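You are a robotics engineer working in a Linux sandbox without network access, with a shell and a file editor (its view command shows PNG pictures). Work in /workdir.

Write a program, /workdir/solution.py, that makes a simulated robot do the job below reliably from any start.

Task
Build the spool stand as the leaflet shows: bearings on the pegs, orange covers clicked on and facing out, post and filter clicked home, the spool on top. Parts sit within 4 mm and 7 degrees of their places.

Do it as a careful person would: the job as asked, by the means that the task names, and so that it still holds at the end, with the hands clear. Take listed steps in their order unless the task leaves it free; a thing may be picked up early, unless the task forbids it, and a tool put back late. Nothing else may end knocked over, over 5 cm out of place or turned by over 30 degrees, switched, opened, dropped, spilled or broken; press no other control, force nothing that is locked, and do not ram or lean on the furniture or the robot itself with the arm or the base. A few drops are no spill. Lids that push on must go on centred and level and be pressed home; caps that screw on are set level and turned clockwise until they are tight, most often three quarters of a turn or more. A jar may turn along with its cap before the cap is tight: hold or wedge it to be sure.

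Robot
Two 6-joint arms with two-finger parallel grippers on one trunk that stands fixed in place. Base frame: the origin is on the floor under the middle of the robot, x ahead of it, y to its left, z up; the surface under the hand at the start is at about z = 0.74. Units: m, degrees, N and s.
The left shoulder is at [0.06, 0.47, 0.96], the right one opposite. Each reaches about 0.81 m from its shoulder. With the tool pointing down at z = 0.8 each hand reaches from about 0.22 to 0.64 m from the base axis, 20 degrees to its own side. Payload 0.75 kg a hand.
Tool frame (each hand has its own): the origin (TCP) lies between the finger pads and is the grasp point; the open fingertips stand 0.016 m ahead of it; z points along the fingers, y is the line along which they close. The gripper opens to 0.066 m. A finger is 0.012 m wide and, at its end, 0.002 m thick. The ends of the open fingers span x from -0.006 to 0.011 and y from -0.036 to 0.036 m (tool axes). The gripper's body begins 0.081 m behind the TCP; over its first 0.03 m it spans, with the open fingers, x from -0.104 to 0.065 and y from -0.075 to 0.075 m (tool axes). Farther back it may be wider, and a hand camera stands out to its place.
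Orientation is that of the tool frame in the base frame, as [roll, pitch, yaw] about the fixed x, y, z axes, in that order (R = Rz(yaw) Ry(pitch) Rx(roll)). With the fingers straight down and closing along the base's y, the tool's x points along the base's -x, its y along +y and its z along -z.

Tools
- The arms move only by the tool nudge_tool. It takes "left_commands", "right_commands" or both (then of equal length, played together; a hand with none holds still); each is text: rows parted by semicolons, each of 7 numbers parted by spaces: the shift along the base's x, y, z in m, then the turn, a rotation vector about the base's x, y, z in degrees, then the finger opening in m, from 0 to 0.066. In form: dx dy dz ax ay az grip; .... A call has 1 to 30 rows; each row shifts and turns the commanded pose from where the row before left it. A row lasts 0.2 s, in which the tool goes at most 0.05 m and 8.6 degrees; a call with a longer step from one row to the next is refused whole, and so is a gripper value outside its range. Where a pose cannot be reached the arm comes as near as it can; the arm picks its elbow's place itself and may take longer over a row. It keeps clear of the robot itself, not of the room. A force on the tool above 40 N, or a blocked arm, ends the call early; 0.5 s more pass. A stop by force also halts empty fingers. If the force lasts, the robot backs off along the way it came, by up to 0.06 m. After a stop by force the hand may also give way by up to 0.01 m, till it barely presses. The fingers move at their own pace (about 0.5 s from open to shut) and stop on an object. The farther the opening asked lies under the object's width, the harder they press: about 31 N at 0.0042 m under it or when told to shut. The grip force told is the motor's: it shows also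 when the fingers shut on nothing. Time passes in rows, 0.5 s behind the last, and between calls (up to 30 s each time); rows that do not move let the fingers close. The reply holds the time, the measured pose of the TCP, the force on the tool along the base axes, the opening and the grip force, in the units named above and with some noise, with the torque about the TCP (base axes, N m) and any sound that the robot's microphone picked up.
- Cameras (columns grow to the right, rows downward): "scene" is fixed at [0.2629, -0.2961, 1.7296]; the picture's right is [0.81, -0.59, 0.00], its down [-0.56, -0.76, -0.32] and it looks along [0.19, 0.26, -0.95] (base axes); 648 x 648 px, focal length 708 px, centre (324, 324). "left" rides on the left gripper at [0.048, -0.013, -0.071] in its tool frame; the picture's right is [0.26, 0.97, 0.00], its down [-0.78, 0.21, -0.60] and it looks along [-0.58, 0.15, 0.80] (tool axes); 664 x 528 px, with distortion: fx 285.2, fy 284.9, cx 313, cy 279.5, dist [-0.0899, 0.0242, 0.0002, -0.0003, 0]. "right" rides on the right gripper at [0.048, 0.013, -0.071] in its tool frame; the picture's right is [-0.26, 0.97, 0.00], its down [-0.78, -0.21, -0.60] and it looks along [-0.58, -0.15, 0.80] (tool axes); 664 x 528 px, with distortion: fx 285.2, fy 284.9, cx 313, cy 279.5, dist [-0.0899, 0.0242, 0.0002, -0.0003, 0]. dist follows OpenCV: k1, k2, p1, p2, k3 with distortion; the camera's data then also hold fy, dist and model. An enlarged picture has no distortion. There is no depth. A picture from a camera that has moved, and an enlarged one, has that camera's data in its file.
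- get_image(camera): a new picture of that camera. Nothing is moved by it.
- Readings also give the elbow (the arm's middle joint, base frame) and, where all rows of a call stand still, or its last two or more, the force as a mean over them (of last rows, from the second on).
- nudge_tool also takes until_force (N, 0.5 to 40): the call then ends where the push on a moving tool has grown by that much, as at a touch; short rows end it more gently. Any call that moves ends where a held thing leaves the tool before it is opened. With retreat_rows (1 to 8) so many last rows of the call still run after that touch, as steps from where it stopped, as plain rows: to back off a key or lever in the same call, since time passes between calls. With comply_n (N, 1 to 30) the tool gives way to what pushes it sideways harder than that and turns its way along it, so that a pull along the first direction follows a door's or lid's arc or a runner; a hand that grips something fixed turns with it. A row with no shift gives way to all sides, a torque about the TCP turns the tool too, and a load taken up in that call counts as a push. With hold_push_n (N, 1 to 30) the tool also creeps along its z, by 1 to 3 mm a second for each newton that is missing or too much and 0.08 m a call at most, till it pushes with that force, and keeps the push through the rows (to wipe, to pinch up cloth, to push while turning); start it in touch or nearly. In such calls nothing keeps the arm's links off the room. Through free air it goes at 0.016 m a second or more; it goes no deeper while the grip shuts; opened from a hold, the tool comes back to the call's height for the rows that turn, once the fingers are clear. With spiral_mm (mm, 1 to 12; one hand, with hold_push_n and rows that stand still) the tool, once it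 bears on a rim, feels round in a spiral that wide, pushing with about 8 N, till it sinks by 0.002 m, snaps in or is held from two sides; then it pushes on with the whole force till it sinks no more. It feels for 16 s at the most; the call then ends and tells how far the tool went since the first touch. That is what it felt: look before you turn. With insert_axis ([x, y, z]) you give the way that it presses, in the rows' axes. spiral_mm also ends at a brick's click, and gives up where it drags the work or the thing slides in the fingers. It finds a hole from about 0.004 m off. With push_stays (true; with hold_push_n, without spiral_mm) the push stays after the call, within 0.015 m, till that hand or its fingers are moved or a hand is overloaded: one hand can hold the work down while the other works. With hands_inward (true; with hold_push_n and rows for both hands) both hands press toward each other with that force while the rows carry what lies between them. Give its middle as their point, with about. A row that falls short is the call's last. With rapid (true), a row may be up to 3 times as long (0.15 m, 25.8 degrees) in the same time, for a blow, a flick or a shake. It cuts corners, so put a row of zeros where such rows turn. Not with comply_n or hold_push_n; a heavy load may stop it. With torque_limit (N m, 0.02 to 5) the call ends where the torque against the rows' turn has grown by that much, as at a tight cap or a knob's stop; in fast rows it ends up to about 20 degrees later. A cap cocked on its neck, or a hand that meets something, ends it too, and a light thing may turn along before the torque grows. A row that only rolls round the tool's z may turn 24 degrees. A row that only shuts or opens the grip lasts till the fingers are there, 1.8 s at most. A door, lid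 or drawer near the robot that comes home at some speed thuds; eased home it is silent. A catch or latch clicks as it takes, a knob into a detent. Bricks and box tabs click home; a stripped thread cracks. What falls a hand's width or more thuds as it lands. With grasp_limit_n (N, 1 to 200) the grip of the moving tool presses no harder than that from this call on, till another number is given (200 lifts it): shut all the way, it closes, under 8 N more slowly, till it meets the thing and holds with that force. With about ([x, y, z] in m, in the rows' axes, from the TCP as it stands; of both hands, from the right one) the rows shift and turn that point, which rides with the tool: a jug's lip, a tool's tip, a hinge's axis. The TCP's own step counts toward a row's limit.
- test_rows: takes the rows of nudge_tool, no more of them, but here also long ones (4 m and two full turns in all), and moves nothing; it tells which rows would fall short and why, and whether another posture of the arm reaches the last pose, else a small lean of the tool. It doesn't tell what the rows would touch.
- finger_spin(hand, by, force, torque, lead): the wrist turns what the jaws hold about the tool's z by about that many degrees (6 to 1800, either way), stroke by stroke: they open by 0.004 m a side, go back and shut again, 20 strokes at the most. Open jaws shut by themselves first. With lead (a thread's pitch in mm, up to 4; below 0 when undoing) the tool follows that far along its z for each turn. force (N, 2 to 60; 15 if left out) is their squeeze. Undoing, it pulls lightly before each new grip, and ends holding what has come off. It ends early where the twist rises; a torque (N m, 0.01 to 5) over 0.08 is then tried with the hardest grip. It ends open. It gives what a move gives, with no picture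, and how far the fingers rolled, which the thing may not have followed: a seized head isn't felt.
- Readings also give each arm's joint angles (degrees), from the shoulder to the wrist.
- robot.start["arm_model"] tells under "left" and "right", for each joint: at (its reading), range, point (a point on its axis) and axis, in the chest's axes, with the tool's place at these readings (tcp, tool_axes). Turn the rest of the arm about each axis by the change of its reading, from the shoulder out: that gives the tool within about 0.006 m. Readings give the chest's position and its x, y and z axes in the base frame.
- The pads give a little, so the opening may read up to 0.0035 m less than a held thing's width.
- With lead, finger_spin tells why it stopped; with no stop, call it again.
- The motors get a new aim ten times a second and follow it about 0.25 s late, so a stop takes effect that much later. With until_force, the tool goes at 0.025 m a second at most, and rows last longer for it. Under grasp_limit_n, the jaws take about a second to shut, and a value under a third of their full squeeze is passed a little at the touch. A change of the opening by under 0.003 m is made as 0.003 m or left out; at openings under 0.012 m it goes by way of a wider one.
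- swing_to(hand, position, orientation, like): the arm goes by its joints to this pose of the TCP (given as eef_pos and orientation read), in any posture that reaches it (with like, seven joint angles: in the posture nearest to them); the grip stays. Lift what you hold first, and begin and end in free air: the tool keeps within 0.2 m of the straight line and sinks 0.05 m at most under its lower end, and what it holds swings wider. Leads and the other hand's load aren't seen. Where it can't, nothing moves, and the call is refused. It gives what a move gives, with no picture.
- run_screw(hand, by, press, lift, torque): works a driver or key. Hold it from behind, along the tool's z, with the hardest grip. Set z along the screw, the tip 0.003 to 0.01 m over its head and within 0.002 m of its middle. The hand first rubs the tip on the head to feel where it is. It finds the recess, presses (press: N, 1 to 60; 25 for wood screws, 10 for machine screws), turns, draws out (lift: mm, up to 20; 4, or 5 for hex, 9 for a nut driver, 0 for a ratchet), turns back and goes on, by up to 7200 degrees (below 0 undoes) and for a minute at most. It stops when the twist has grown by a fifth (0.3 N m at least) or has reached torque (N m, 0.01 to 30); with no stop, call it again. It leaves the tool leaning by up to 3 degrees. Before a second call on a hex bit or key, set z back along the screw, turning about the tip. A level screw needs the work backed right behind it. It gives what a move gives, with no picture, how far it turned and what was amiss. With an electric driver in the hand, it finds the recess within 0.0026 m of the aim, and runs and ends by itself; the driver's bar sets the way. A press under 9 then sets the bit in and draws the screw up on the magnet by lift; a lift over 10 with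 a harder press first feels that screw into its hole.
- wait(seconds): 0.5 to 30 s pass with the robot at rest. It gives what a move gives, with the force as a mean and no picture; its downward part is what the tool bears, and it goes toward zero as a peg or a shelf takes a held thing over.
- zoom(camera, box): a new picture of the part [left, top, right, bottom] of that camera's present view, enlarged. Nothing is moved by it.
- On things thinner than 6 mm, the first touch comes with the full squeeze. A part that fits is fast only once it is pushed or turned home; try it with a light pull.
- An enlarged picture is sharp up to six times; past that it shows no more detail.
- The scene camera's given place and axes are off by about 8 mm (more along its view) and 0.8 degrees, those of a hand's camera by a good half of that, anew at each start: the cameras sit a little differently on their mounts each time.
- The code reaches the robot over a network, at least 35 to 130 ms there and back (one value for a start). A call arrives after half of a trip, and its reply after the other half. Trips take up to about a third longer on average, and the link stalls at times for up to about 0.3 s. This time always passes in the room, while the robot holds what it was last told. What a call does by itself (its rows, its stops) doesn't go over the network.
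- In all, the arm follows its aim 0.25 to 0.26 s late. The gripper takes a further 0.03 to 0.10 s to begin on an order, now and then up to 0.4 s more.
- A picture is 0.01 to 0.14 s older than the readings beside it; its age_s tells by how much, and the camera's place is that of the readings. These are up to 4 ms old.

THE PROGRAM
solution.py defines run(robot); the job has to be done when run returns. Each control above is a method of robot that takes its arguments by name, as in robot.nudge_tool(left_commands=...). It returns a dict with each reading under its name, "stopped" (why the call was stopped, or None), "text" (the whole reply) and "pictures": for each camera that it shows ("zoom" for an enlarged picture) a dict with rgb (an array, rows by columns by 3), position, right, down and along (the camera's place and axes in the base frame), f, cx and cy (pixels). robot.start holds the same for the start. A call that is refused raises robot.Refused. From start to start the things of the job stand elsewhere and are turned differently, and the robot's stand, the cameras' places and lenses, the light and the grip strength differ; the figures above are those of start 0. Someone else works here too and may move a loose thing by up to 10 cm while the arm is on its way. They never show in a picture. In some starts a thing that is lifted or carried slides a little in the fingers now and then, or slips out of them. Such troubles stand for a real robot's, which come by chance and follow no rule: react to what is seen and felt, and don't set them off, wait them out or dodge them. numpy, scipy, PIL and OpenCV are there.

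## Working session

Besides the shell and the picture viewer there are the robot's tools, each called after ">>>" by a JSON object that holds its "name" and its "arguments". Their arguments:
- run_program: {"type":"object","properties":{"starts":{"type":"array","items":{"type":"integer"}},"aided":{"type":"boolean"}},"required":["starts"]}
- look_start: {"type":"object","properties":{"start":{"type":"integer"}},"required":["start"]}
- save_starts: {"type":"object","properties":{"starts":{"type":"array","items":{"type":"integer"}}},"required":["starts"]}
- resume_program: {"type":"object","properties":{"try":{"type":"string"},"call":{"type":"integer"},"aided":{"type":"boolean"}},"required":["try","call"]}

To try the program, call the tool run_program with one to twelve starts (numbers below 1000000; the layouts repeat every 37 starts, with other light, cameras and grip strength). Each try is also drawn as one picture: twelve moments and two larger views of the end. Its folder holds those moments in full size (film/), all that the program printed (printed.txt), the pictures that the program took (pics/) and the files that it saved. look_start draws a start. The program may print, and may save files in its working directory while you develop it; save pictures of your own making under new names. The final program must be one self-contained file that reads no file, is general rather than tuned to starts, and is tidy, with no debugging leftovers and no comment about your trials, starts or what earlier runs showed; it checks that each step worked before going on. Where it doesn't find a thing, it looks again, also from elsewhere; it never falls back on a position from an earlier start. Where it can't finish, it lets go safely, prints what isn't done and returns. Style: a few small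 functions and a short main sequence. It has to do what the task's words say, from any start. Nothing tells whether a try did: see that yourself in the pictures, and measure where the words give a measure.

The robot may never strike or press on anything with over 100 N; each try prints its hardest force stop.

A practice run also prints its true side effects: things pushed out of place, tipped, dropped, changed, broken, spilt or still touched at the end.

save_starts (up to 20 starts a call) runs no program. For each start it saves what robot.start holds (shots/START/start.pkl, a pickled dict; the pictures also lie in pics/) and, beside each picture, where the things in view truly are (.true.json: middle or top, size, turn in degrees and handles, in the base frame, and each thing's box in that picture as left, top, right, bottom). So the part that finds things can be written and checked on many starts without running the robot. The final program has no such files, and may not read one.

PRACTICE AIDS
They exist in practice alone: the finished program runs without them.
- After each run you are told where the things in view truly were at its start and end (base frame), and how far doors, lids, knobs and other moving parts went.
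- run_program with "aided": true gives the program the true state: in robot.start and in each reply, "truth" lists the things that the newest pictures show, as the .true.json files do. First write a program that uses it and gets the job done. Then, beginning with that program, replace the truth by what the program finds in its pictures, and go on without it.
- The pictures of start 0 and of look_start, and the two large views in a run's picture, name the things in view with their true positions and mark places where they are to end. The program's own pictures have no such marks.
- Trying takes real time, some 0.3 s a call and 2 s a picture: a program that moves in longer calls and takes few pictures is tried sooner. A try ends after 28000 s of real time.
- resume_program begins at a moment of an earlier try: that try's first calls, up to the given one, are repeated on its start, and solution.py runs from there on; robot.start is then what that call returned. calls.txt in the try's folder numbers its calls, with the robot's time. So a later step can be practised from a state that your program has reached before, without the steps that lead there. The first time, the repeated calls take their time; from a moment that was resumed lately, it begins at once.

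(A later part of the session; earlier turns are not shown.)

```bash
cd /workdir && cat src/f_survey.py src/g_plan.py
```

```text
# ------------------------------------------------------------------ survey

ON_TABLE = [10, 10, 2, 0.5, 0.5, 8]
COUNTS = {BASE: 1, SPOOL: 1, RACK: 1, FRAME: 2, COVER: 2}


def landmarks(views):
    """The clear sightings in views that may be centimetres off, as (edges, thing, twin)."""
    seen = []
    for kind, count in COUNTS.items():
        found = [e for view in views for e in sightings(view, kind, [20, 20, 20, 5, 5, 10]) if e.count > 0.6 * e.whole]
        things = []
        for e in sorted(found, key=lambda e: -support([e], e.body)):
            if support([e], e.body) < 0.75:
                break
            alike = [(norm(gap(thing.pose, e.body.pose @ twin) * [1, 1, 0, 0, 0, 1.5]), thing, twin)
                     for thing in things for twin in kind.twins]
            distance, thing, twin = min(alike, key=lambda a: a[0], default=(np.inf, None, None))
            if distance < 60:
                seen.append((e, thing, twin))
            elif len(things) < count:
                own = e.body.pose @ inv(kind.rests[0])
                yaw = np.degrees(np.arctan2(own[1, 1], own[0, 1])) - 90
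                things.append(Body(kind, pose(e.body.pose[:3, 3] * [1, 1, 0]) @ turn(yaw * Z) @ kind.rests[0]))
                seen.append((e, things[-1], SAME))
    return seen


def calibrate(arms, views):
    """Find how far each joint is from its reading: all views have to agree on what lies where on the table."""
    marks = []
    for e, thing, twin in landmarks(views):
        world, off, weight, _ = e.match(0.3)
        pixel, depth = e.view.project(world)
        pixel += (off * e.view.f / depth)[:, None] * e.normal
        marks.append((e, thing, apply(inv(twin), e.points), pixel, 8 * weight / e.count ** 0.5))
    things = {thing: thing.pose for _, thing, *_ in marks}
    spread = np.r_[np.tile([1.0, 0.8, 0.8, 2.5, 1.5, 2.5], 2), np.tile([1, 1, 1, 0.2, 0.2, 0.2], len(views)), np.full(3 * len(things), 100)]

    def misfit(x):
        offsets, shakes, slides = np.split(x * spread, [12, 12 + 6 * len(views)])
        for arm, offset in zip(arms, offsets.reshape(2, 6)):
            arm.offsets = arm.usual_offsets = offset
        for view, shake in zip(views, shakes.reshape(-1, 6)):
            view.pose = moved(forward(view.arm.side, view.reading + view.arm.offsets) @ view.mount, shake)
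        for (thing, start), (dx, dy, yaw) in zip(things.items(), slides.reshape(-1, 3)):
            thing.pose = moved(start, [dx, dy, 0, 0, 0, yaw])
        return np.concatenate([x, *(((e.view.project(apply(thing.pose, points))[0] - pixel) * e.normal).sum(1) * weight
                                    for e, thing, points, pixel, weight in marks)])
    misfit(least_squares(misfit, np.zeros(len(spread)), loss='soft_l1', max_nfev=25).x)


def find(views, kind, known):
    """The things of a kind that the views show and that aren't inside known ones, as (support, body), best first."""
    found = []
    for view in views:
        for e in sightings(view, kind, ON_TABLE, known):
            body = e.body
            if support([e], body) > 0.3 and e.count > 0.4 * e.whole and clearance([body], known, 0) > -3:
                edges = fit(views, [body], [Group([body], pose(body.middle), ON_TABLE)], 3, known)
                found.append((support(edges, body, 0.5 * e.whole), body))
    best = []
    for share, body in sorted(found, key=lambda f: -f[0]):
        if all(norm(body.middle - other.middle) > 15 for _, other in best):
            best.append((share, body))
    return best


# ---------------------------------------------------------------- planning

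def hand(T, opening):
    return [Body(fingers(round(opening)), T), Body(PALM, T)]


def backed(T, distance):
    return T @ pose(-distance * Z)


def room(bodies, obstacles, limit):
    """How far bodies stay from the table and the obstacles, at most the limit."""
    lowest = min(apply(body.pose, body.shape.corners)[:, 2].min() for body in bodies)
    return clearance(bodies, obstacles, min(limit, lowest - TABLE))


def hidden(part, eye, others):
    """The share of a part that other bodies hide from an eye."""
    points = apply(part.pose, part.shape.skin[::1 + len(part.shape.skin) // 60])
    return np.any([other.shape.hides(apply(inv(other.pose), eye), apply(inv(other.pose), points)) for other in others], 0).mean()


def crowding(free):
    return 6 * np.exp(-free / 1.5) if free > 1.0 else np.inf


def cheapest(options, extra_cost, count, slack=0.0):
    """The best few of (cost, option), with an extra cost that is only worked out where it can matter."""
    best = []
    for cost, option in sorted(options, key=lambda o: o[0])[:3000]:
        if cost + slack >= (best[-1][0] if len(best) == count else np.inf):
            break
        cost += extra_cost(option)
        if cost < np.inf:
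            best = sorted([*best, (cost, option)], key=lambda o: o[0])[:count]
    return best


class Grasp:
    """A pose of the tool in a part's axes and the part's width there; closing may twist the part."""

    def __init__(self, tool, width, twist=0, plain=None):
        self.tool, self.width, self.twist, self.plain = tool, width, twist, tool if plain is None else plain
        self.opening = 66 if twist else min(66, width + 12)

    def on(self, part):
        T = part.pose @ self.tool
        return turn(self.twist * Z, T[:3, 3]) @ T

    def twin(self, twin):
        return Grasp(twin @ self.tool, self.width, 0, twin @ self.plain)

    def slipped(self, tool):
        return Grasp(tool, self.width, 0, self.plain)

    def squared(self):
        """The nearest tool pose at which both pads lie flat on the part."""
        pads, axis = self.tool @ PADS, self.plain[:3, 1]
        z, at = pads[:3, 2], pads[:3, 3]
        return facing(z - axis * (z @ axis), axis, at - axis * ((at - self.plain[:3, 3]) @ axis)) @ inv(PADS)


@functools.cache
def grasps(kind):
    """All (cost, grasp) in which the hand touches a part with its fingertips alone."""
    found = {}
    for (point, axis, width), sign, swing, depth in itertools.product(kind.pinches, (1, -1), range(0, 360, 15), (1, 3, 6)):
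        tool = pose(point) @ turn(swing * axis) @ facing(np.roll(axis, 1), sign * axis) @ pose([-3.6, 0, depth - 16])
        if clearance(hand(tool, width + 8), [Body(kind, SAME)], 4) > 3.3:
            edge_on = kind is BEARING and max(0, 3 - 6 * abs(unit(apply(tool, EYE))[2]))
            for twin in kind.twins:
                found[tuple((twin @ tool + 0.0123).round(1).flat)] = 1.5 / (depth + 1) + edge_on, Grasp(twin @ tool, width)
    return list(found.values())


def posture(side, T):
    """A cost of a tool pose near the table, least with the fingers straight down and the joints at ease."""
    return (angle(T[:3, 2], -Z) / 45) ** 2 + strain(side, T) if T[2, 2] < -0.45 else np.inf


def access(side, T, opening, obstacles):
    """The cost of bringing a hand to a pose along its fingers."""
    free = min(room(hand(backed(T, distance), opening), obstacles, 6) for distance in (0, 10, 30))
    return crowding(free) + 0.3 * strain(side, backed(T, 50))


def picks(side, part, obstacles):
    """The best (cost, grasp) to pick a part up."""
    options = [(cost + posture(side, grasp.on(part)) + abs(twist) / 5, grasp)
               for cost, plain in grasps(part.shape) if abs((part.pose @ plain.tool)[2, 1]) < 0.3
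               for twist in ((0, -15, 15, -30, 30) if part.shape in (FRAME, COVER) else [0])
               for grasp in [Grasp(plain.tool, plain.width, twist)]]
    return cheapest(options, lambda grasp: access(side, grasp.on(part), grasp.opening, obstacles) + crowding(
        clearance(hand(grasp.on(part), grasp.opening), [part], 6)), 120, 0.5)


def placings(side, holds, seat, obstacles, count):
    """The best of the (cost, grasp) to put a part into its seat."""
    def extra_cost(grasp):
        start, end = (seat.goal(out) @ grasp.tool for out in (seat.depth + 8, 0))
        return (access(side, end, grasp.width + 6, obstacles) + 0.3 * strain(side, start)
                + crowding(room(hand(start, grasp.width) + hand(end, grasp.width), obstacles, 6)))
    return cheapest([(cost + posture(side, seat.goal() @ grasp.tool), grasp) for cost, grasp in holds], extra_cost, count, 0.3)


def meeting(kind, side, first, second, obstacles):
    """The cost and the part's pose for a hand-over from the arm on this side."""
    sharing = crowding(clearance(hand(first.tool, first.opening), hand(second.tool, second.opening), 9) - 2)
    if sharing == np.inf:
        return np.inf, None
    sharing += 4 * hidden(Body(kind, SAME), apply(backed(second.tool, 25), EYE), hand(first.tool, first.width))
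    a, b = first.tool[:3, 2], second.tool[:3, 2]
    own = facing(a + b + 0.01 * first.tool[:3, 0], side * (a - b), (first.tool[:3, 3] + second.tool[:3, 3]) / 2)
    options = []
    for at, pitch, yaw in itertools.product([(400, 30, 890), (380, 0, 960)], range(-60, 61, 30), (-25, 0, 25)):
        P = pose(at) @ turn(yaw * Z) @ turn(pitch * Y) @ facing(-Z, Y) @ inv(own)
        options.append((strain(side, P @ first.tool) + strain(-side, P @ second.tool) + (pitch / 90) ** 2 + (at[2] - 890) / 100, P))
    best = cheapest(options, lambda P: crowding(room(hand(P @ first.tool, 66) + hand(P @ second.tool, 66), obstacles, 30) - 20), 1)
    return (sharing + best[0][0] / 3, best[0][1]) if best else (np.inf, None)


def hand_over_cost(kind, side, holds, takes, obstacles, later=lambda grasp: 0.0):
    """The cost and the two grasps of the best hand-over between two lists of (cost, grasp)."""
    between = np.degrees(np.arccos(0.99999 * np.inner(*([grasp.tool[:3, 2] for _, grasp in them] for them in (holds, takes)))))
    costs = np.add.outer([cost for cost, _ in holds], [cost for cost, _ in takes]) + 2 + ((between - 130) / 60) ** 2
    options = [(costs[i, j], (holds[i][1], takes[j][1])) for i, j in zip(*np.nonzero(between > 80))]

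    def extra_cost(pair):
        cost = meeting(kind, side, *pair, obstacles)[0]
        return cost + later(pair[1]) if cost < np.inf else cost
    return (cheapest(options, extra_cost, 1, 0.7) or [(np.inf, (None, None))])[0]


def route(holds, seat, obstacles):
    """From lists of (cost, grasp) for each side: the side and grasp that lead to a seat most easily.

    The third value is the grasp with which the other hand has to take over, or None.
    """
    kind, found = seat.kind, [(np.inf, None)]
    holds = {side: own for side, own in holds.items() if own}
    for side, own in holds.items():
        alike = {grasp.twin(twin): (cost, grasp) for cost, grasp in own for twin in kind.twins}
        for cost, best in placings(side, [(cost, twin) for twin, (cost, _) in alike.items()], seat, obstacles, 1):
            found.append((cost, (side, alike[best][1], None)))
    if min(cost for cost, _ in found) < 5:
        return min(found, key=lambda o: o[0])
    last = {side: [(cost, grasp.twin(twin)) for cost, grasp in placings(side, grasps(kind), seat, obstacles, 10)
                   for twin in kind.twins] for side in (1, -1)}
    for side, own in holds.items():
        if last[-side]:
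            cost, pair = hand_over_cost(kind, side, own[:40], last[-side], obstacles)
            found.append((cost, (side, *pair)))
    for side, own in holds.items():
        if last[side] and min(cost for cost, _ in found) > (least := last[side][0][0] + 2.5) + own[0][0] + 4:
            cost, pair = hand_over_cost(kind, side, own[:5], grasps(kind), obstacles, functools.cache(
                lambda grasp: hand_over_cost(kind, -side, [(0, grasp)], last[side], obstacles)[0] - least))
            found.append((cost + least, (side, *pair)))
    return min(found, key=lambda o: o[0])


class Seat:
    """Where a kind of part belongs on another; it goes in against that one's z axis, by the depth."""

    def __init__(self, kind, on, at, depth):
        self.kind, self.on, self.at, self.depth = kind, on, at, depth
        self.part = None

    @property
    def play(self):
        """How far a part may shift and turn in this seat."""
        return [0.7, 0.7, 1, 2.5, 0.7, 1] if self.kind is FRAME else [0.2, 0.2, 3, 1, 1, 1]

    def goal(self, out=0.0):
        return self.on.part.pose @ pose(out * Z) @ self.at


def leaflet_steps(base):
    frames = [Seat(FRAME, base, facing(s * X, Z, (9.75 * s, 0, 49.5)), 18) for s in (1, -1)]
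    rollers = [Seat(kind, frame, pose(at), depth) for frame in frames for kind, at, depth in
               [(BEARING, (-40, 0, 12.5), 11.5), (BEARING, (40, 0, 12.5), 11.5), (COVER, (0, 0, 15.45), 5)]]
    post = Seat(POST, base, pose((0, -96.3, 15.4)), 14)
    return [*frames, *rollers, post, Seat(FILTER, post, pose(58 * Z), 10.5), Seat(SPOOL, base, facing(X, Z, (0, 0, 118.4)), 12)]
```

```bash
cd /workdir && cat src/h_arm.py src/i_cell.py src/j_skills.py
```

```text
# -------------------------------------------------------------------- arms

# How far each joint's aim has to lead it before it moves, and how far a move of it then scatters.
PLAY = np.array([0.15, 0.8, 0.4, 0.16, 0.18, 0.12])
SCATTER = np.array([0.1, 0.13, 0.2, 0.13, 0.2, 0.2])


class Trouble(Exception):
    """A step has not worked."""


class Arm:
    """One arm with its gripper and camera. Poses and joint angles are the true ones, as far as known."""

    def __init__(self, cell, name, side):
        self.cell, self.name, self.side = cell, name, side
        self.offsets = self.usual_offsets = np.zeros(6)
        self.held = self.grasp = self.table_colour = None
        self.opening, self.doubt = 66, 1.0
        self.read(cell.robot.start)
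        self.aim = self.reading - sag(side, self.q)
        self.lens = {key: value for key, value in cell.robot.start['pictures'][name].items() if key != 'rgb'}
        self.mount = inv(self.pose) @ facing(self.lens['along'], self.lens['down'], 1000 * self.lens['position'])

    def read(self, reply):
        axes = Rotation.from_euler('xyz', reply[self.name + '_orientation'], degrees=True).as_matrix()
        self.reading = backward(self.side, pose(1000 * np.array(reply[self.name + '_eef_pos']), axes))
        self.width, self.force = 1000 * reply[self.name + '_width'], np.array(reply[self.name + '_ft_force'])
        if self.held:
            self.held.pose = self.pose @ inv(self.grasp.tool)

    @property
    def q(self):
        return self.reading + self.offsets

    @property
    def pose(self):
        return forward(self.side, self.q)

    @property
    def other(self):
        return next(arm for arm in self.cell.arms if arm is not self)

    def correct(self, seen):
        """Take over the tool's pose as it was seen; that holds till the arm travels on."""
        self.offsets, self.doubt = backward(self.side, seen) - self.reading, 0.25
        if self.held:
            self.grasp = self.grasp.slipped(inv(self.held.pose) @ self.pose)

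    def bodies(self, q=None):
        """Hand, forearm and what is held, now or at other joint angles."""
        chain = links(self.side, self.q if q is None else q)
        load = [Body(self.held.shape, chain[-1] @ inv(self.grasp.tool))] if self.held else []
        return [*hand(chain[-1], self.width), Body(WRIST, chain[3]), *load]

    def send(self, aims, rest=1, **options):
        """Lead the motors' aim through these joint angles; gives the last reply."""
        rows = []
        for aim in aims:
            for q in np.linspace(self.aim, aim, int(abs(aim - self.aim).max() / 4) + 2)[1:]:
                step = gap(forward(self.side, self.aim), forward(self.side, q))
                parts = int(max(norm(step[:3]) / 45, norm(step[3:]) / 8)) + 1
                rows += [step / parts] * parts
                self.aim = q
        rows = [' '.join(f'{v:.6f}' for v in (*row[:3] / 1000, *row[3:], self.opening / 1000)) for row in rows + [np.zeros(6)] * rest]
        for k in range(0, len(rows), 30):
            reply = self.cell.robot.nudge_tool(**{self.name + '_commands': ';'.join(rows[k:k + 30])}, **options)
            for arm in self.cell.arms:
                arm.read(reply)
            if reply['stopped']:
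                self.aim = self.reading - sag(self.side, self.q)
                raise Trouble(f'the {self.name} arm was stopped: {reply["stopped"]}')
        if self.held and not self.opening and self.width < self.grasp.width - 6:
            raise Trouble(f'the {self.held.shape.name} slipped out of the {self.name} hand')
        return reply

    def follow(self, stops, learn=1.0):
        """Go through these joint angles, leading each joint by its play, and learn from the miss."""
        aims, q = [], self.q
        for stop in stops:
            lead = PLAY * np.sign(np.round(stop - q, 2))
            aims += [q + lead, stop + lead]
            q = stop
        reply = self.send([aim - self.offsets - sag(self.side, aim) for aim in aims])
        self.aim = self.aim + learn * (lead != 0) * np.clip(self.q - q, -3, 3)
        return reply

    def slide(self, goal, learn=0.6):
        """Take the tool to a pose on a straight line."""
        start, step = self.pose, gap(self.pose, goal)
        n = int(max(norm(step[:3]) / 30, norm(step[3:]) / 10)) + 1
        return self.follow([backward(self.side, moved(start, step * (k + 1) / n)) for k in range(n)], learn)

    def settle(self, goal, tolerance, tries=8, spot=SAME, weights=np.diag([1, 1, 1, 0.6, 0.6, 0.6])):
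        """Bring a spot that rides with the tool close to a pose, each time with as few joints as will do."""
        for _ in range(tries):
            miss = weights @ gap(self.pose @ spot, goal)
            if norm(miss) < tolerance:
                return True
            J = weights @ np.array([gap(self.pose @ spot, forward(self.side, self.q + 0.01 * e) @ spot) for e in np.eye(6)]).T / 0.01
            options = []
            for used in itertools.product((0, 1), repeat=6):
                step = np.linalg.solve((J * used).T @ (J * used) + 0.05 * np.eye(6), (J * used).T @ miss)
                options.append((norm(miss - J @ step) ** 2 + norm(J * used * SCATTER) ** 2, step))
            self.follow([self.q + min(options[1:], key=lambda o: o[0])[1]], 0.4)
        return norm(weights @ gap(self.pose @ spot, goal)) < tolerance

    def travel(self, goal):
        """Take the tool to a pose through free air, over what is in the way."""
        obstacles = self.cell.obstacles(self.held) + self.other.bodies()
        ends = self.q, backward(self.side, goal)
        margin = min(25, *(free - 0.3 * abs(free) - 1 for q in ends for free in [room(self.bodies(q), obstacles, 40)]))
        for first, second in sorted(itertools.product([0, 40, 90, 160, 240], repeat=2), key=sum):
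            raised = [np.clip(backward(self.side, pose(lift * Z) @ T), *LIMITS.T) for lift, T in ((first, self.pose), (second, goal)) if lift]
            stops = [ends[0], *raised, ends[1]]
            path = np.vstack([np.linspace(a, b, int(norm((b - a) * [1, 1, 1, 0.4, 0.4, 0.25]) / 1.5) + 2) for a, b in zip(stops, stops[1:])])
            if all(room(self.bodies(q), obstacles, 30) >= margin for q in np.r_[path[3::7], path]):
                self.offsets, self.doubt = self.usual_offsets, 1.0
                return self.follow(stops[1:])
        raise Trouble(f'the {self.name} arm has no free way')

    def grip(self, opening):
        self.opening = opening
        return self.send([], rest=3)

    def picture(self, points=None):
        """An undistorted picture, enlarged on some points."""
        frame = [0, 0, 664, 528]
        if points is not None:
            local = apply(inv(self.pose @ self.mount), points)
            rays = np.clip(local[:, :2] / np.maximum(local[:, 2:], 10), -1.3, 1.3)
            r2 = (rays ** 2).sum(1, keepdims=True)
            pixels = self.lens['f'] * rays * (1 + self.lens['dist'][0] * r2 + self.lens['dist'][1] * r2 ** 2)
            middle = np.clip((pixels.min(0) + pixels.max(0)) / 2 + [self.lens['cx'], self.lens['cy']], 40, [624, 488])
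            half = np.maximum(np.ptp(pixels, axis=0) / 2 + 4, 55)
            frame = np.clip(np.r_[middle - half, middle + half], 0, frame[2:] * 2).astype(int).tolist()
        return self.cell.robot.zoom(camera=self.name, box=frame)['pictures']['zoom']

    def view(self, picture):
        view = View(picture, self.table_colour, self.pose @ self.mount, self.mount, fingers(round(self.width)))
        view.arm, view.reading = self, self.reading
        return view

    def look(self, points=None):
        return self.view(self.picture(points))


# -------------------------------------------------------------------- cell

SLIPS = [[0, 0, shift, 0, swing, 0] for shift, swing in [(0, 0), (0, -8), (0, 8), (0, -16), (0, 16), (-4, 0), (4, 0)]]


def looking_down(side, x, y, z, pitch=3):
    return pose([x, -side * y, z]) @ turn(-pitch * Y) @ facing(-Z, Y)


def around(body, margin):
    return apply(body.pose, box(*zip(body.shape.low - margin, body.shape.high + margin)))


class Cell:
    """The robot and what it knows of the things on the table."""

    POSTS = [(330, 130, 1020), (420, 110, 980, 30), (400, 320, 1060, 30), (310, 340, 1000)]

    def __init__(self, robot):
        self.robot = robot
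        self.arms = [Arm(self, 'left', -1), Arm(self, 'right', 1)]
        self.things, self.fixed = [], [STAND]
        self.base = Seat(BASE, None, SAME, 0)
        self.seats = leaflet_steps(self.base)

    def arm(self, side):
        return self.arms[side > 0]

    def obstacles(self, *apart_from):
        return [body for body in self.things + self.fixed if body not in apart_from]

    def stand(self):
        """The base and all that is on it."""
        return [seat.part for seat in [self.base, *self.seats] if seat.part]

    def park(self, arm):
        arm.travel(looking_down(arm.side, 290, 400, 1040))

    def first_views(self, arm):
        """Pictures of the table from one hand; they also show its camera's tint and true place."""
        shots = []
        for post in self.POSTS:
            arm.travel(looking_down(arm.side, *post))
            shots.append((arm.picture(), arm.reading))
        arm.table_colour = np.median(np.vstack([picture['rgb'][20:200].reshape(-1, 3) for picture, _ in shots[:2]]), 0)
        views = [View(picture, arm.table_colour, arm.mount, inv(arm.mount), fingers(66)) for picture, _ in shots]
        own = Body(fingers(round(arm.width)), SAME)
        own.pose = pose(align(views[0], [own], 14)[1])
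        fit(views, [own], [Group([own], SAME, [6, 6, 6, 0.4, 0.4, 0.4])], 6)
        arm.mount = inv(own.pose) @ arm.mount
        for view, (_, reading) in zip(views, shots):
            view.arm, view.reading, view.mount, view.fingers = arm, reading, arm.mount, own.shape
            view.pose = forward(arm.side, reading) @ arm.mount
        self.park(arm)
        return views

    def survey(self):
        for arm in self.arms:
            self.park(arm)
        views = [view for arm in self.arms for view in self.first_views(arm)]
        calibrate(self.arms, views)
        for kind, count in [(BASE, 1), (SPOOL, 1), (LEAFLET, 1), (RACK, 1), (FRAME, 2), (COVER, 2), (FILTER, 1), (BEARING, 4), (HELD_POST, 1)]:
            for _, body in find(views, kind, self.obstacles())[:count]:
                self.note(body)
        self.base.part = self.loose(BASE)[0]
        leftmost = max(body.middle[1] for body in self.things if body.shape is not LEAFLET)
        self.fixed.append(Body(NEIGHBOUR, pose((leftmost + 110) * Y)))

    def note(self, body):
        if body.shape is HELD_POST:
            self.things += [Body(HOLDER, body.pose), Body(POST, body.pose @ pose(5.5 * Z))]
        else:
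            self.things.append(body)
        if body.shape is SPOOL:
            self.things.append(Body(CHOCK, facing(Z, body.pose[:3, 2], [*body.pose[:2, 3], TABLE])))

    def loose(self, kind):
        return [body for body in self.things if body.shape is kind and body not in self.stand()]

    def observe(self, eyes, groups, points, reach):
        """Look at some points with one or both hands, and correct the groups, the hands and what they hold."""
        views = [arm.look(points) for arm in eyes]
        tips = [Body(view.fingers, arm.pose) for arm, view in zip(eyes, views)]
        loads = [arm.held for arm in eyes if arm.held]
        bodies = [*dict.fromkeys(body for group in groups for body in group.members), *loads]
        others = self.obstacles(*bodies) + tips + [Body(PALM, arm.pose) for arm in self.arms]
        for arm, view, tip in zip(eyes, views, tips):
            if arm.held:
                arm.held.pose = arm.pose @ inv(arm.grasp.squared())
                groups = [*groups, Group([arm.held], arm.pose @ PADS, [2, 0.3, 2, 0.7, 6, 0.7])]
                best_fit(view, arm.held, groups[-1], SLIPS, 4, others)
        for arm, view, tip in zip(eyes, views, tips):
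            own = [body for body in (view, tip, arm.held) if body]
            groups = [*groups, Group(own, arm.pose, arm.doubt * np.array([5, 5, 5, 2, 2, 2]))]
            groups[-1].shift(-align(view, [body for body in bodies if body not in own], reach, bodies + others)[1])
        edges = fit(views, bodies + tips * (reach < 5), groups, min(reach, 5), others)
        for arm, tip in zip(eyes, tips):
            arm.correct(tip.pose)
        return edges


# ------------------------------------------------------------------ skills

def check_hold(arm):
    """Look how the part really sits in the fingers."""
    return support(arm.cell.observe([arm], [], around(arm.held, 8), 2), arm.held)


def close_in(arm, part, grasp, look):
    """Bring the open fingers round a part by sight."""
    arm.opening = grasp.opening
    arm.travel(backed(grasp.on(part), 50))
    for distance, reach in ((22, 18), (0, 5), (0, 2)):
        if support(look(reach), part) < 0.25:
            raise Trouble(f'the {part.shape.name} is not where it was')
        if norm(gap(arm.pose, backed(grasp.on(part), distance))[:3]) > 4:
            arm.slide(backed(grasp.on(part), distance))
        arm.settle(backed(grasp.on(part), distance), 1.2, 3)


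def take(arm, part, grasp, look):
    close_in(arm, part, grasp, look)
    arm.grip(0)
    if abs(arm.width + 1 - grasp.width) > 3:
        raise Trouble(f'the grip on the {part.shape.name} missed')


def pick(arm, part, grasp):
    cell = arm.cell
    cell.park(arm.other)
    take(arm, part, grasp, lambda reach: cell.observe(
        [arm], [Group([part], pose(part.middle), [6, 6, 0.5, 0.5, 0.5, 6])], around(part, reach + 3), reach))
    arm.held, arm.grasp = part, Grasp(grasp.tool, grasp.width)
    arm.slide(pose(20 * Z) @ arm.pose)
    arm.slide(pose(35 * Z) @ arm.pose)
    check_hold(arm)


def hand_over(giver, grasp):
    cell, taker, part = giver.cell, giver.other, giver.held
    _, place = meeting(part.shape, giver.side, giver.grasp, grasp, cell.obstacles(part))
    giver.travel(place @ giver.grasp.tool)
    take(taker, part, grasp, lambda reach: cell.observe(
        [taker, giver], [], around(part, reach + 15), reach))
    taker.held, taker.grasp, giver.held = part, Grasp(grasp.tool, grasp.width), None
    giver.grip(giver.grasp.opening)
    giver.slide(backed(giver.pose, 50))
    giver.opening = 66
    cell.park(giver)
    check_hold(taker)


def fetch(cell, seat):
    """Get a part into a hand, in a grasp that suits its seat."""
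    options = [(*route({side: picks(side, part, cell.obstacles(part)) for side in (1, -1)}, seat, cell.obstacles(part)), part)
               for part in cell.loose(seat.kind)[:1]]
    cost, (side, grasp, then), part = min(options, key=lambda o: o[0])
    arm = cell.arm(side)
    pick(arm, part, grasp)
    for _ in range(5):
        cost, (side, grasp, then) = route({arm.side: [(0, arm.grasp)]}, seat, cell.obstacles(part))
        if then is None:
            return arm
        hand_over(arm, then)
        arm = arm.other
    raise Trouble('no grasp')


def watch(arm, seat):
    """Take the free hand's camera to where it sees a seat well, and from another side than the working hand's."""
    cell, worker = arm.cell, arm.other
    ready = Body(seat.kind, seat.goal(seat.depth + 2))
    tool = ready.pose @ worker.grasp.tool
    working = [body for T in (tool, backed(tool, 60), seat.goal() @ worker.grasp.tool) for body in hand(T, worker.width)]
    middle, others = seat.goal(seat.depth / 2)[:3, 3], cell.obstacles(worker.held, seat.on.part)
    own_ray = unit(middle - (tool @ worker.mount)[:3, 3])
    options = []
    for heading, slope, distance in itertools.product(range(0, 360, 15), (15, 27, 40), (210, 280, 360, 450)):
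        ray = (turn(heading * Z) @ turn(slope * Y))[:3, 0]
        T = facing(ray, -Z, middle - distance * ray) @ turn(15 * arm.side * Z) @ inv(arm.mount)
        options.append((strain(arm.side, T) + 3 * (ray @ own_ray) ** 2 + distance / 200, T))

    def extra_cost(T):
        return 8 * hidden(ready, (T @ arm.mount)[:3, 3], others + working[:2]) + crowding(room(hand(T, 66), others + working, 50) - 35)
    arm.opening = 66
    arm.travel(cheapest(options, extra_cost, 1)[0][1])


def loose_stand(cell, spread=4):
    """The ways in which the stand and the parts on it may have moved."""
    groups = [Group(cell.stand(), cell.base.part.pose, [spread, spread, 0, 0, 0, spread / 2])]
    for seat in cell.seats:
        if seat.part:
            groups.append(Group([seat.part, *(s.part for s in cell.seats if s.on is seat and s.part)], seat.part.pose, seat.play))
    return groups


def gauge(arm, seat, reach):
    """Look with both hands at how a part stands to its seat."""
    points = np.r_[around(arm.held, reach + 4), around(Body(seat.kind, seat.goal()), reach + 12)]
    return arm.cell.observe([arm, arm.other], loose_stand(arm.cell), points, reach)


def offer(arm, seat):
    """Bring the held part close in front of its seat."""
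    cell, part = arm.cell, arm.held
    twins = [(0, arm.grasp.twin(twin)) for twin in part.shape.twins]
    arm.grasp = placings(arm.side, twins, seat, cell.obstacles(part), 1)[0][1]
    part.pose = arm.pose @ inv(arm.grasp.tool)
    arm.travel(pose(45 * Z) @ seat.goal(seat.depth + 8) @ arm.grasp.tool)
    cell.observe([arm], loose_stand(cell, 8), None, 20)
    watch(arm.other, seat)
    arm.slide(seat.goal(seat.depth + 6) @ arm.grasp.tool)
    cell.observe([arm.other], loose_stand(cell, 0.5), around(cell.base.part, 10), 16)


def aim_at(arm, seat, out, tolerance, tries):
    part = arm.held
    lever = max(0.4, np.radians(part.shape.radius))
    way = seat.on.part.pose[:3, 2]
    weights = np.diag([1, 1, 1, lever, lever, lever])
    weights[:3, :3] -= 0.5 * np.outer(way, way)
    return arm.settle(seat.goal(out), tolerance, tries, inv(arm.grasp.tool), weights)


def squeezes(seat, x, height, thickness):
    """The best (cost, side, grasp) in which to pinch a frame together with what is on its peg at x."""
    frame = seat.on.part
    tools = [pose((x, 0, thickness / 2)) @ turn(swing * Z) @ facing(-Y, sign * Z) @ pose([-3.6, 0, -16 - height])
             for swing in range(-90, 91, 15) for sign in (1, -1)]
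    return [(posture(side, frame.pose @ tool), (side, Grasp(tool, thickness))) for side in (1, -1) for tool in tools]


def miss(seat, part):
    """How a part stands off its seat, in the axes of what the seat is on."""
    back = inv(seat.on.part.pose)
    return gap(seat.at, back @ part.pose)
```

```bash
cd /workdir && cat mk.sh dev/dbg2.py dev/e1.py dev/e2.py dev/e4.py
```

```text
#!/bin/bash
# mk.sh experiment.py [state.pkl]
cd /workdir; cat src/*.py dev/dbg2.py dev/$1 > solution.py
if [ -n "$2" ]; then python3 - "$2" >> solution.py <<'EOP'
import sys,base64
print('\nSTATE=%r\nSTATE_N=%s'%(base64.b64encode(open(sys.argv[1],'rb').read()).decode(),sys.argv[1][:-4].split('_')[-1]))
EOP
else echo -e "\nSTATE=None" >> solution.py; fi
python3 -c "import ast;ast.parse(open('solution.py').read())"

# ---- development harness
import pickle, io, time, base64, traceback, sys
np.set_printoptions(suppress=True, precision=1, linewidth=220)
LOG = open('log.txt', 'w'); T0 = time.process_time(); NPIC = [0]; G = globals(); LAST = {}
def log(*a): print('%4d %5.0f' % (LAST.get('n', 0), time.process_time() - T0), *a, file=LOG, flush=True)
class Proxy:
    def __init__(s, r): s.r = r; s.start = r.start; s.Refused = r.Refused
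    def __getattr__(s, k):
        def f(**kw):
            rep = getattr(s.r, k)(**kw); LAST['n'] = LAST.get('n', 0) + 1
            if k == 'zoom': LAST['zoom'] = LAST.get('zoom', 0) + 1
            if 'truth' in rep and k in ('zoom', 'get_image'): LAST['truth'] = rep['truth']
            if k not in ('zoom', 'get_image'):
                for l in rep['text'].split('\n'):
                    if not l.startswith(('t:', 'left_', 'right_', 'chest', 'left joints', 'right joints', 'left joint', 'right joint')) and l.strip(): log('   >', l[:200])
            return rep
        return f
def overlay(view, edges):
    im = np.ascontiguousarray((np.clip(view.rgb * .62, 0, 1) ** .7 * 255).astype(np.uint8))
    for e in edges:
        if e.view is not view or not e.count: continue
        world, off, w, _ = e.match(0.3)
        for u, k in zip(view.project(world)[0], w):
            cv2.circle(im, tuple(int(round(a * 16)) for a in np.clip(u, -999, 9999)), 14, (255, 0, 255) if k > .4 else (0, 0, 255), -1, cv2.LINE_AA, 4)
    return im
def show(edges, groups, what):
    NPIC[0] += 1; name = 'f%03d' % NPIC[0]; views = list(dict.fromkeys(e.view for e in edges))[:2]
    if views:
        ims = [overlay(v, edges) for v in views]; h = max(i.shape[0] for i in ims)
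        cv2.imwrite(name + '.jpg', np.hstack([np.pad(i, ((0, h - len(i)), (0, 0), (0, 0))) for i in ims])[..., ::-1], [1, 88])
    log('  fit', name, what, ' '.join('%s %.2f' % (getattr(b.shape, 'name', 'fing')[:3], support(edges, b)) for b in dict.fromkeys(e.body for e in edges)),
        *['%s%s' % ('+'.join(getattr(m, 'arm', None) and m.arm.name[0].upper() or getattr(m.shape, 'name', 'f')[:3] for m in g.members[:1]), str(g.total).replace('  ', ' ')) for g in groups if abs(g.total).max() > .8])
_fit = fit
def fit(views, bodies, groups, reach, others=()):
    edges = _fit(views, bodies, groups, reach, others); caller = sys._getframe(1).f_code.co_name
    if caller in ('observe', 'first_views'): show(edges, groups, '')
    return edges
_observe = Cell.observe
def observe(cell, *a):
    if not LAST.get('replay'): dump((cell, a), 'obs_%03d_%d_%d.pkl' % (NPIC[0] + 1, LAST.get('zoom', 0), LAST['n']))
    r = _observe(cell, *a)
    if 'truth' in LAST: pickle.dump((LAST['truth'], [(e.side, e.reading, e.offsets, e.usual_offsets) for e in a[0]], cell.base.part.pose), open('true_%03d.pkl' % NPIC[0], 'wb'))
    return r
Cell.observe = observe
MOVES = open('moves.txt', 'w'); _send = Arm.send
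def send(s, aims, *a, **k):
    before = s.reading; r = _send(s, aims, *a, **k)
    print(s.side, int(bool(s.held) and s.held.shape is SPOOL), *np.r_[before, s.aim, s.reading, s.force].round(3), file=MOVES, flush=True); return r
Arm.send = send
def wrap(owner, name, after=None):
    f = getattr(owner, name) if owner else G[name]
    def g(*a, **k):
        r = f(*a, **k)
        after(r, *a)
        return r
    setattr(owner, name, g) if owner else G.__setitem__(name, g)
wrap(Arm, 'travel', lambda r, s, goal: log(' travel', s.name, goal[:3, 3], 'miss', gap(goal, s.pose), 'q', s.q.round()))
wrap(Arm, 'slide', lambda r, s, goal, *a: log(' slide', s.name, goal[:3, 3], 'miss', gap(goal, s.pose), 'F', s.force))
wrap(Arm, 'settle', lambda r, s, goal, tol, tries=8, spot=SAME, *a: log(' settle', s.name, r, 'miss', gap(goal, s.pose @ spot), 'F', s.force))
wrap(Arm, 'grip', lambda r, s, o: log(' grip', s.name, o, '%.1f' % s.width, 'F', s.force))
def gdesc(g): return 'None' if g is None else 'at %s z %s y %s w %.0f tw %s' % (g.tool[:3, 3], g.tool[:3, 2], g.tool[:3, 1], g.width, g.twist)
wrap(None, 'route', lambda r, h, seat, *a: log('route', seat.kind.name, '%.1f' % r[0], *([r[1][0], gdesc(r[1][1]), '=>', gdesc(r[1][2])] if r[1] else [])))
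wrap(None, 'check_hold', lambda r, arm: log('  hold', arm.name, gdesc(arm.grasp)))
wrap(None, 'calibrate', lambda r, arms, v: log('offsets', *[a.offsets for a in arms]))
def tru(names=None):
    for t in LAST.get('truth', []):
        if names is None or any(n in t['name'] for n in names): log('   T', t['name'], np.array(t['centre']) * 1e3, t.get('yaw'), t.get('tilt'), t.get('foot_top_z'))
class Pk(pickle.Pickler):
    def persistent_id(s, o):
        if isinstance(o, Proxy): return 'ROBOT'
        if isinstance(o, (Shape, type)) or o is STAND: return next((k for k, v in G.items() if v is o), None)
def dump(what, name):
    b = io.BytesIO(); Pk(b).dump(what); open(name, 'wb').write(b.getvalue())
def save(cell, tag): dump(cell, 'state_%s_%d.pkl' % (tag, LAST['n']))
def undump(robot, data):
    class Up(pickle.Unpickler):
        def persistent_load(s, k): return robot if k == 'ROBOT' else G[k]
    return Up(io.BytesIO(data)).load()
def load(robot):
    cell = undump(robot, base64.b64decode(STATE)); LAST['n'] = STATE_N
    if isinstance(cell, tuple): cell = cell[0]
    for a in cell.arms:
        if not hasattr(a, 'doubt'): a.doubt, a.usual_offsets, a.aim = 1., a.offsets, a.aim - a.sag - sag(a.side, a.q)
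    for a, b in zip(cell.seats, leaflet_steps(cell.base)): a.at, a.depth = b.at, b.depth
    return cell
def run(robot):
    robot = Proxy(robot)
    try: experiment(robot)
    except Exception: log(traceback.format_exc()); print(traceback.format_exc()[-300:])
def snap(cell, points, names=None):
    ims = [overlay(a.look(points), []) for a in cell.arms]; tru(names); h = max(i.shape[0] for i in ims)
    NPIC[0] += 1; log('  snap f%03d' % NPIC[0])
    cv2.imwrite('f%03d.jpg' % NPIC[0], np.hstack([np.pad(i, ((0, h - len(i)), (0, 0), (0, 0))) for i in ims])[..., ::-1], [1, 88])
def experiment(robot):
    if STATE: cell = load(robot)
    else:
        cell = Cell(robot); cell.survey(); save(cell, 'survey')
        for b in cell.things: log(b.shape.name, b.middle)
    for i, seat in enumerate(cell.seats[:2]):
        if seat.part: continue
        arm = next((a for a in cell.arms if a.held), None) or fetch(cell, seat); part = arm.held; save(cell, 'held%d' % i)
        offer(arm, seat)
        def g(reach): gauge(arm, seat, reach); log('MISS', miss(seat, part)); tru(['frame', 'base'])
        g(4); arm.slide(seat.goal(seat.depth + 3) @ arm.grasp.tool); aim_at(arm, seat, seat.depth + 3, 1, 4)
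        g(2); aim_at(arm, seat, seat.depth + 1, .6, 12)
        for out in (seat.depth - 4, 8, 2, -2, -5, -9):
            arm.slide(seat.goal(out) @ arm.grasp.tool, 0)
            if out in (8, -2, -9): g(2)
        arm.slide(arm.pose, 0); arm.held = None; seat.part = part
        arm.grip(arm.grasp.width + 6); arm.slide(backed(arm.pose, 50)); arm.opening = 66
        arm.look(); tru(['frame', 'base']); save(cell, 'done%d' % i)
def experiment(robot):
    cell = load(robot)
    for i, seat in list(enumerate(cell.seats))[2:4]:
        if seat.part: continue
        arm = next((a for a in cell.arms if a.held), None) or fetch(cell, seat); part = arm.held; save(cell, 'held%d' % i)
        offer(arm, seat)
        def g(reach): gauge(arm, seat, reach); log('MISS', miss(seat, part), 'tilt %.0f %.0f' % (angle(part.pose[:3, 2], Z), angle(seat.on.part.pose[:3, 2], Z))); tru(['frame', 'base', 'bearing'][:3 if reach < 3.5 else 0])
        g(4); arm.slide(seat.goal(seat.depth + 3) @ arm.grasp.tool); aim_at(arm, seat, seat.depth + 3, 1, 4)
        g(2); aim_at(arm, seat, seat.depth + 1, .6, 12); g(2)
        for out in (seat.depth - 3, 4, 0, -2):
            arm.slide(seat.goal(out) @ arm.grasp.tool, 0)
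            g(3)
        arm.slide(arm.pose, 0); arm.held = None; seat.part = part
        arm.grip(arm.grasp.width + 6); arm.slide(backed(arm.pose, 50)); arm.opening = 66
        arm.look(); tru(['frame', 'base', 'bearing']); save(cell, 'done%d' % i)
def experiment(robot):
    cell = load(robot); seat = cell.seats[2]; frame = seat.on.part; arm = cell.arm(1)
    look = lambda reach: cell.observe([arm], loose_stand(cell), around(seat.part, 25 + reach), reach)
    home = arm.pose
    for k in range(8):
        x = 10.5 * (-1) ** k
        T = frame.pose @ pose((-40 + x, 0, 9.5)) @ facing(-Y, Z) @ pose([-3.6, 0, -16])
        arm.slide(backed(T, 7)); arm.slide(T); arm.settle(T, 1, 3)
        arm.grip(0); log('SQ', x, arm.width)
        arm.look(around(seat.part, 25)); tru(['ball'])
        arm.grip(30); arm.slide(backed(T, 7))
    seat.part.pose = seat.goal(0); look(4); log('MISS', miss(seat, seat.part)); tru(['ball', 'base', 'roller'])
    arm.slide(backed(arm.pose, 50)); save(cell, 'end')
```

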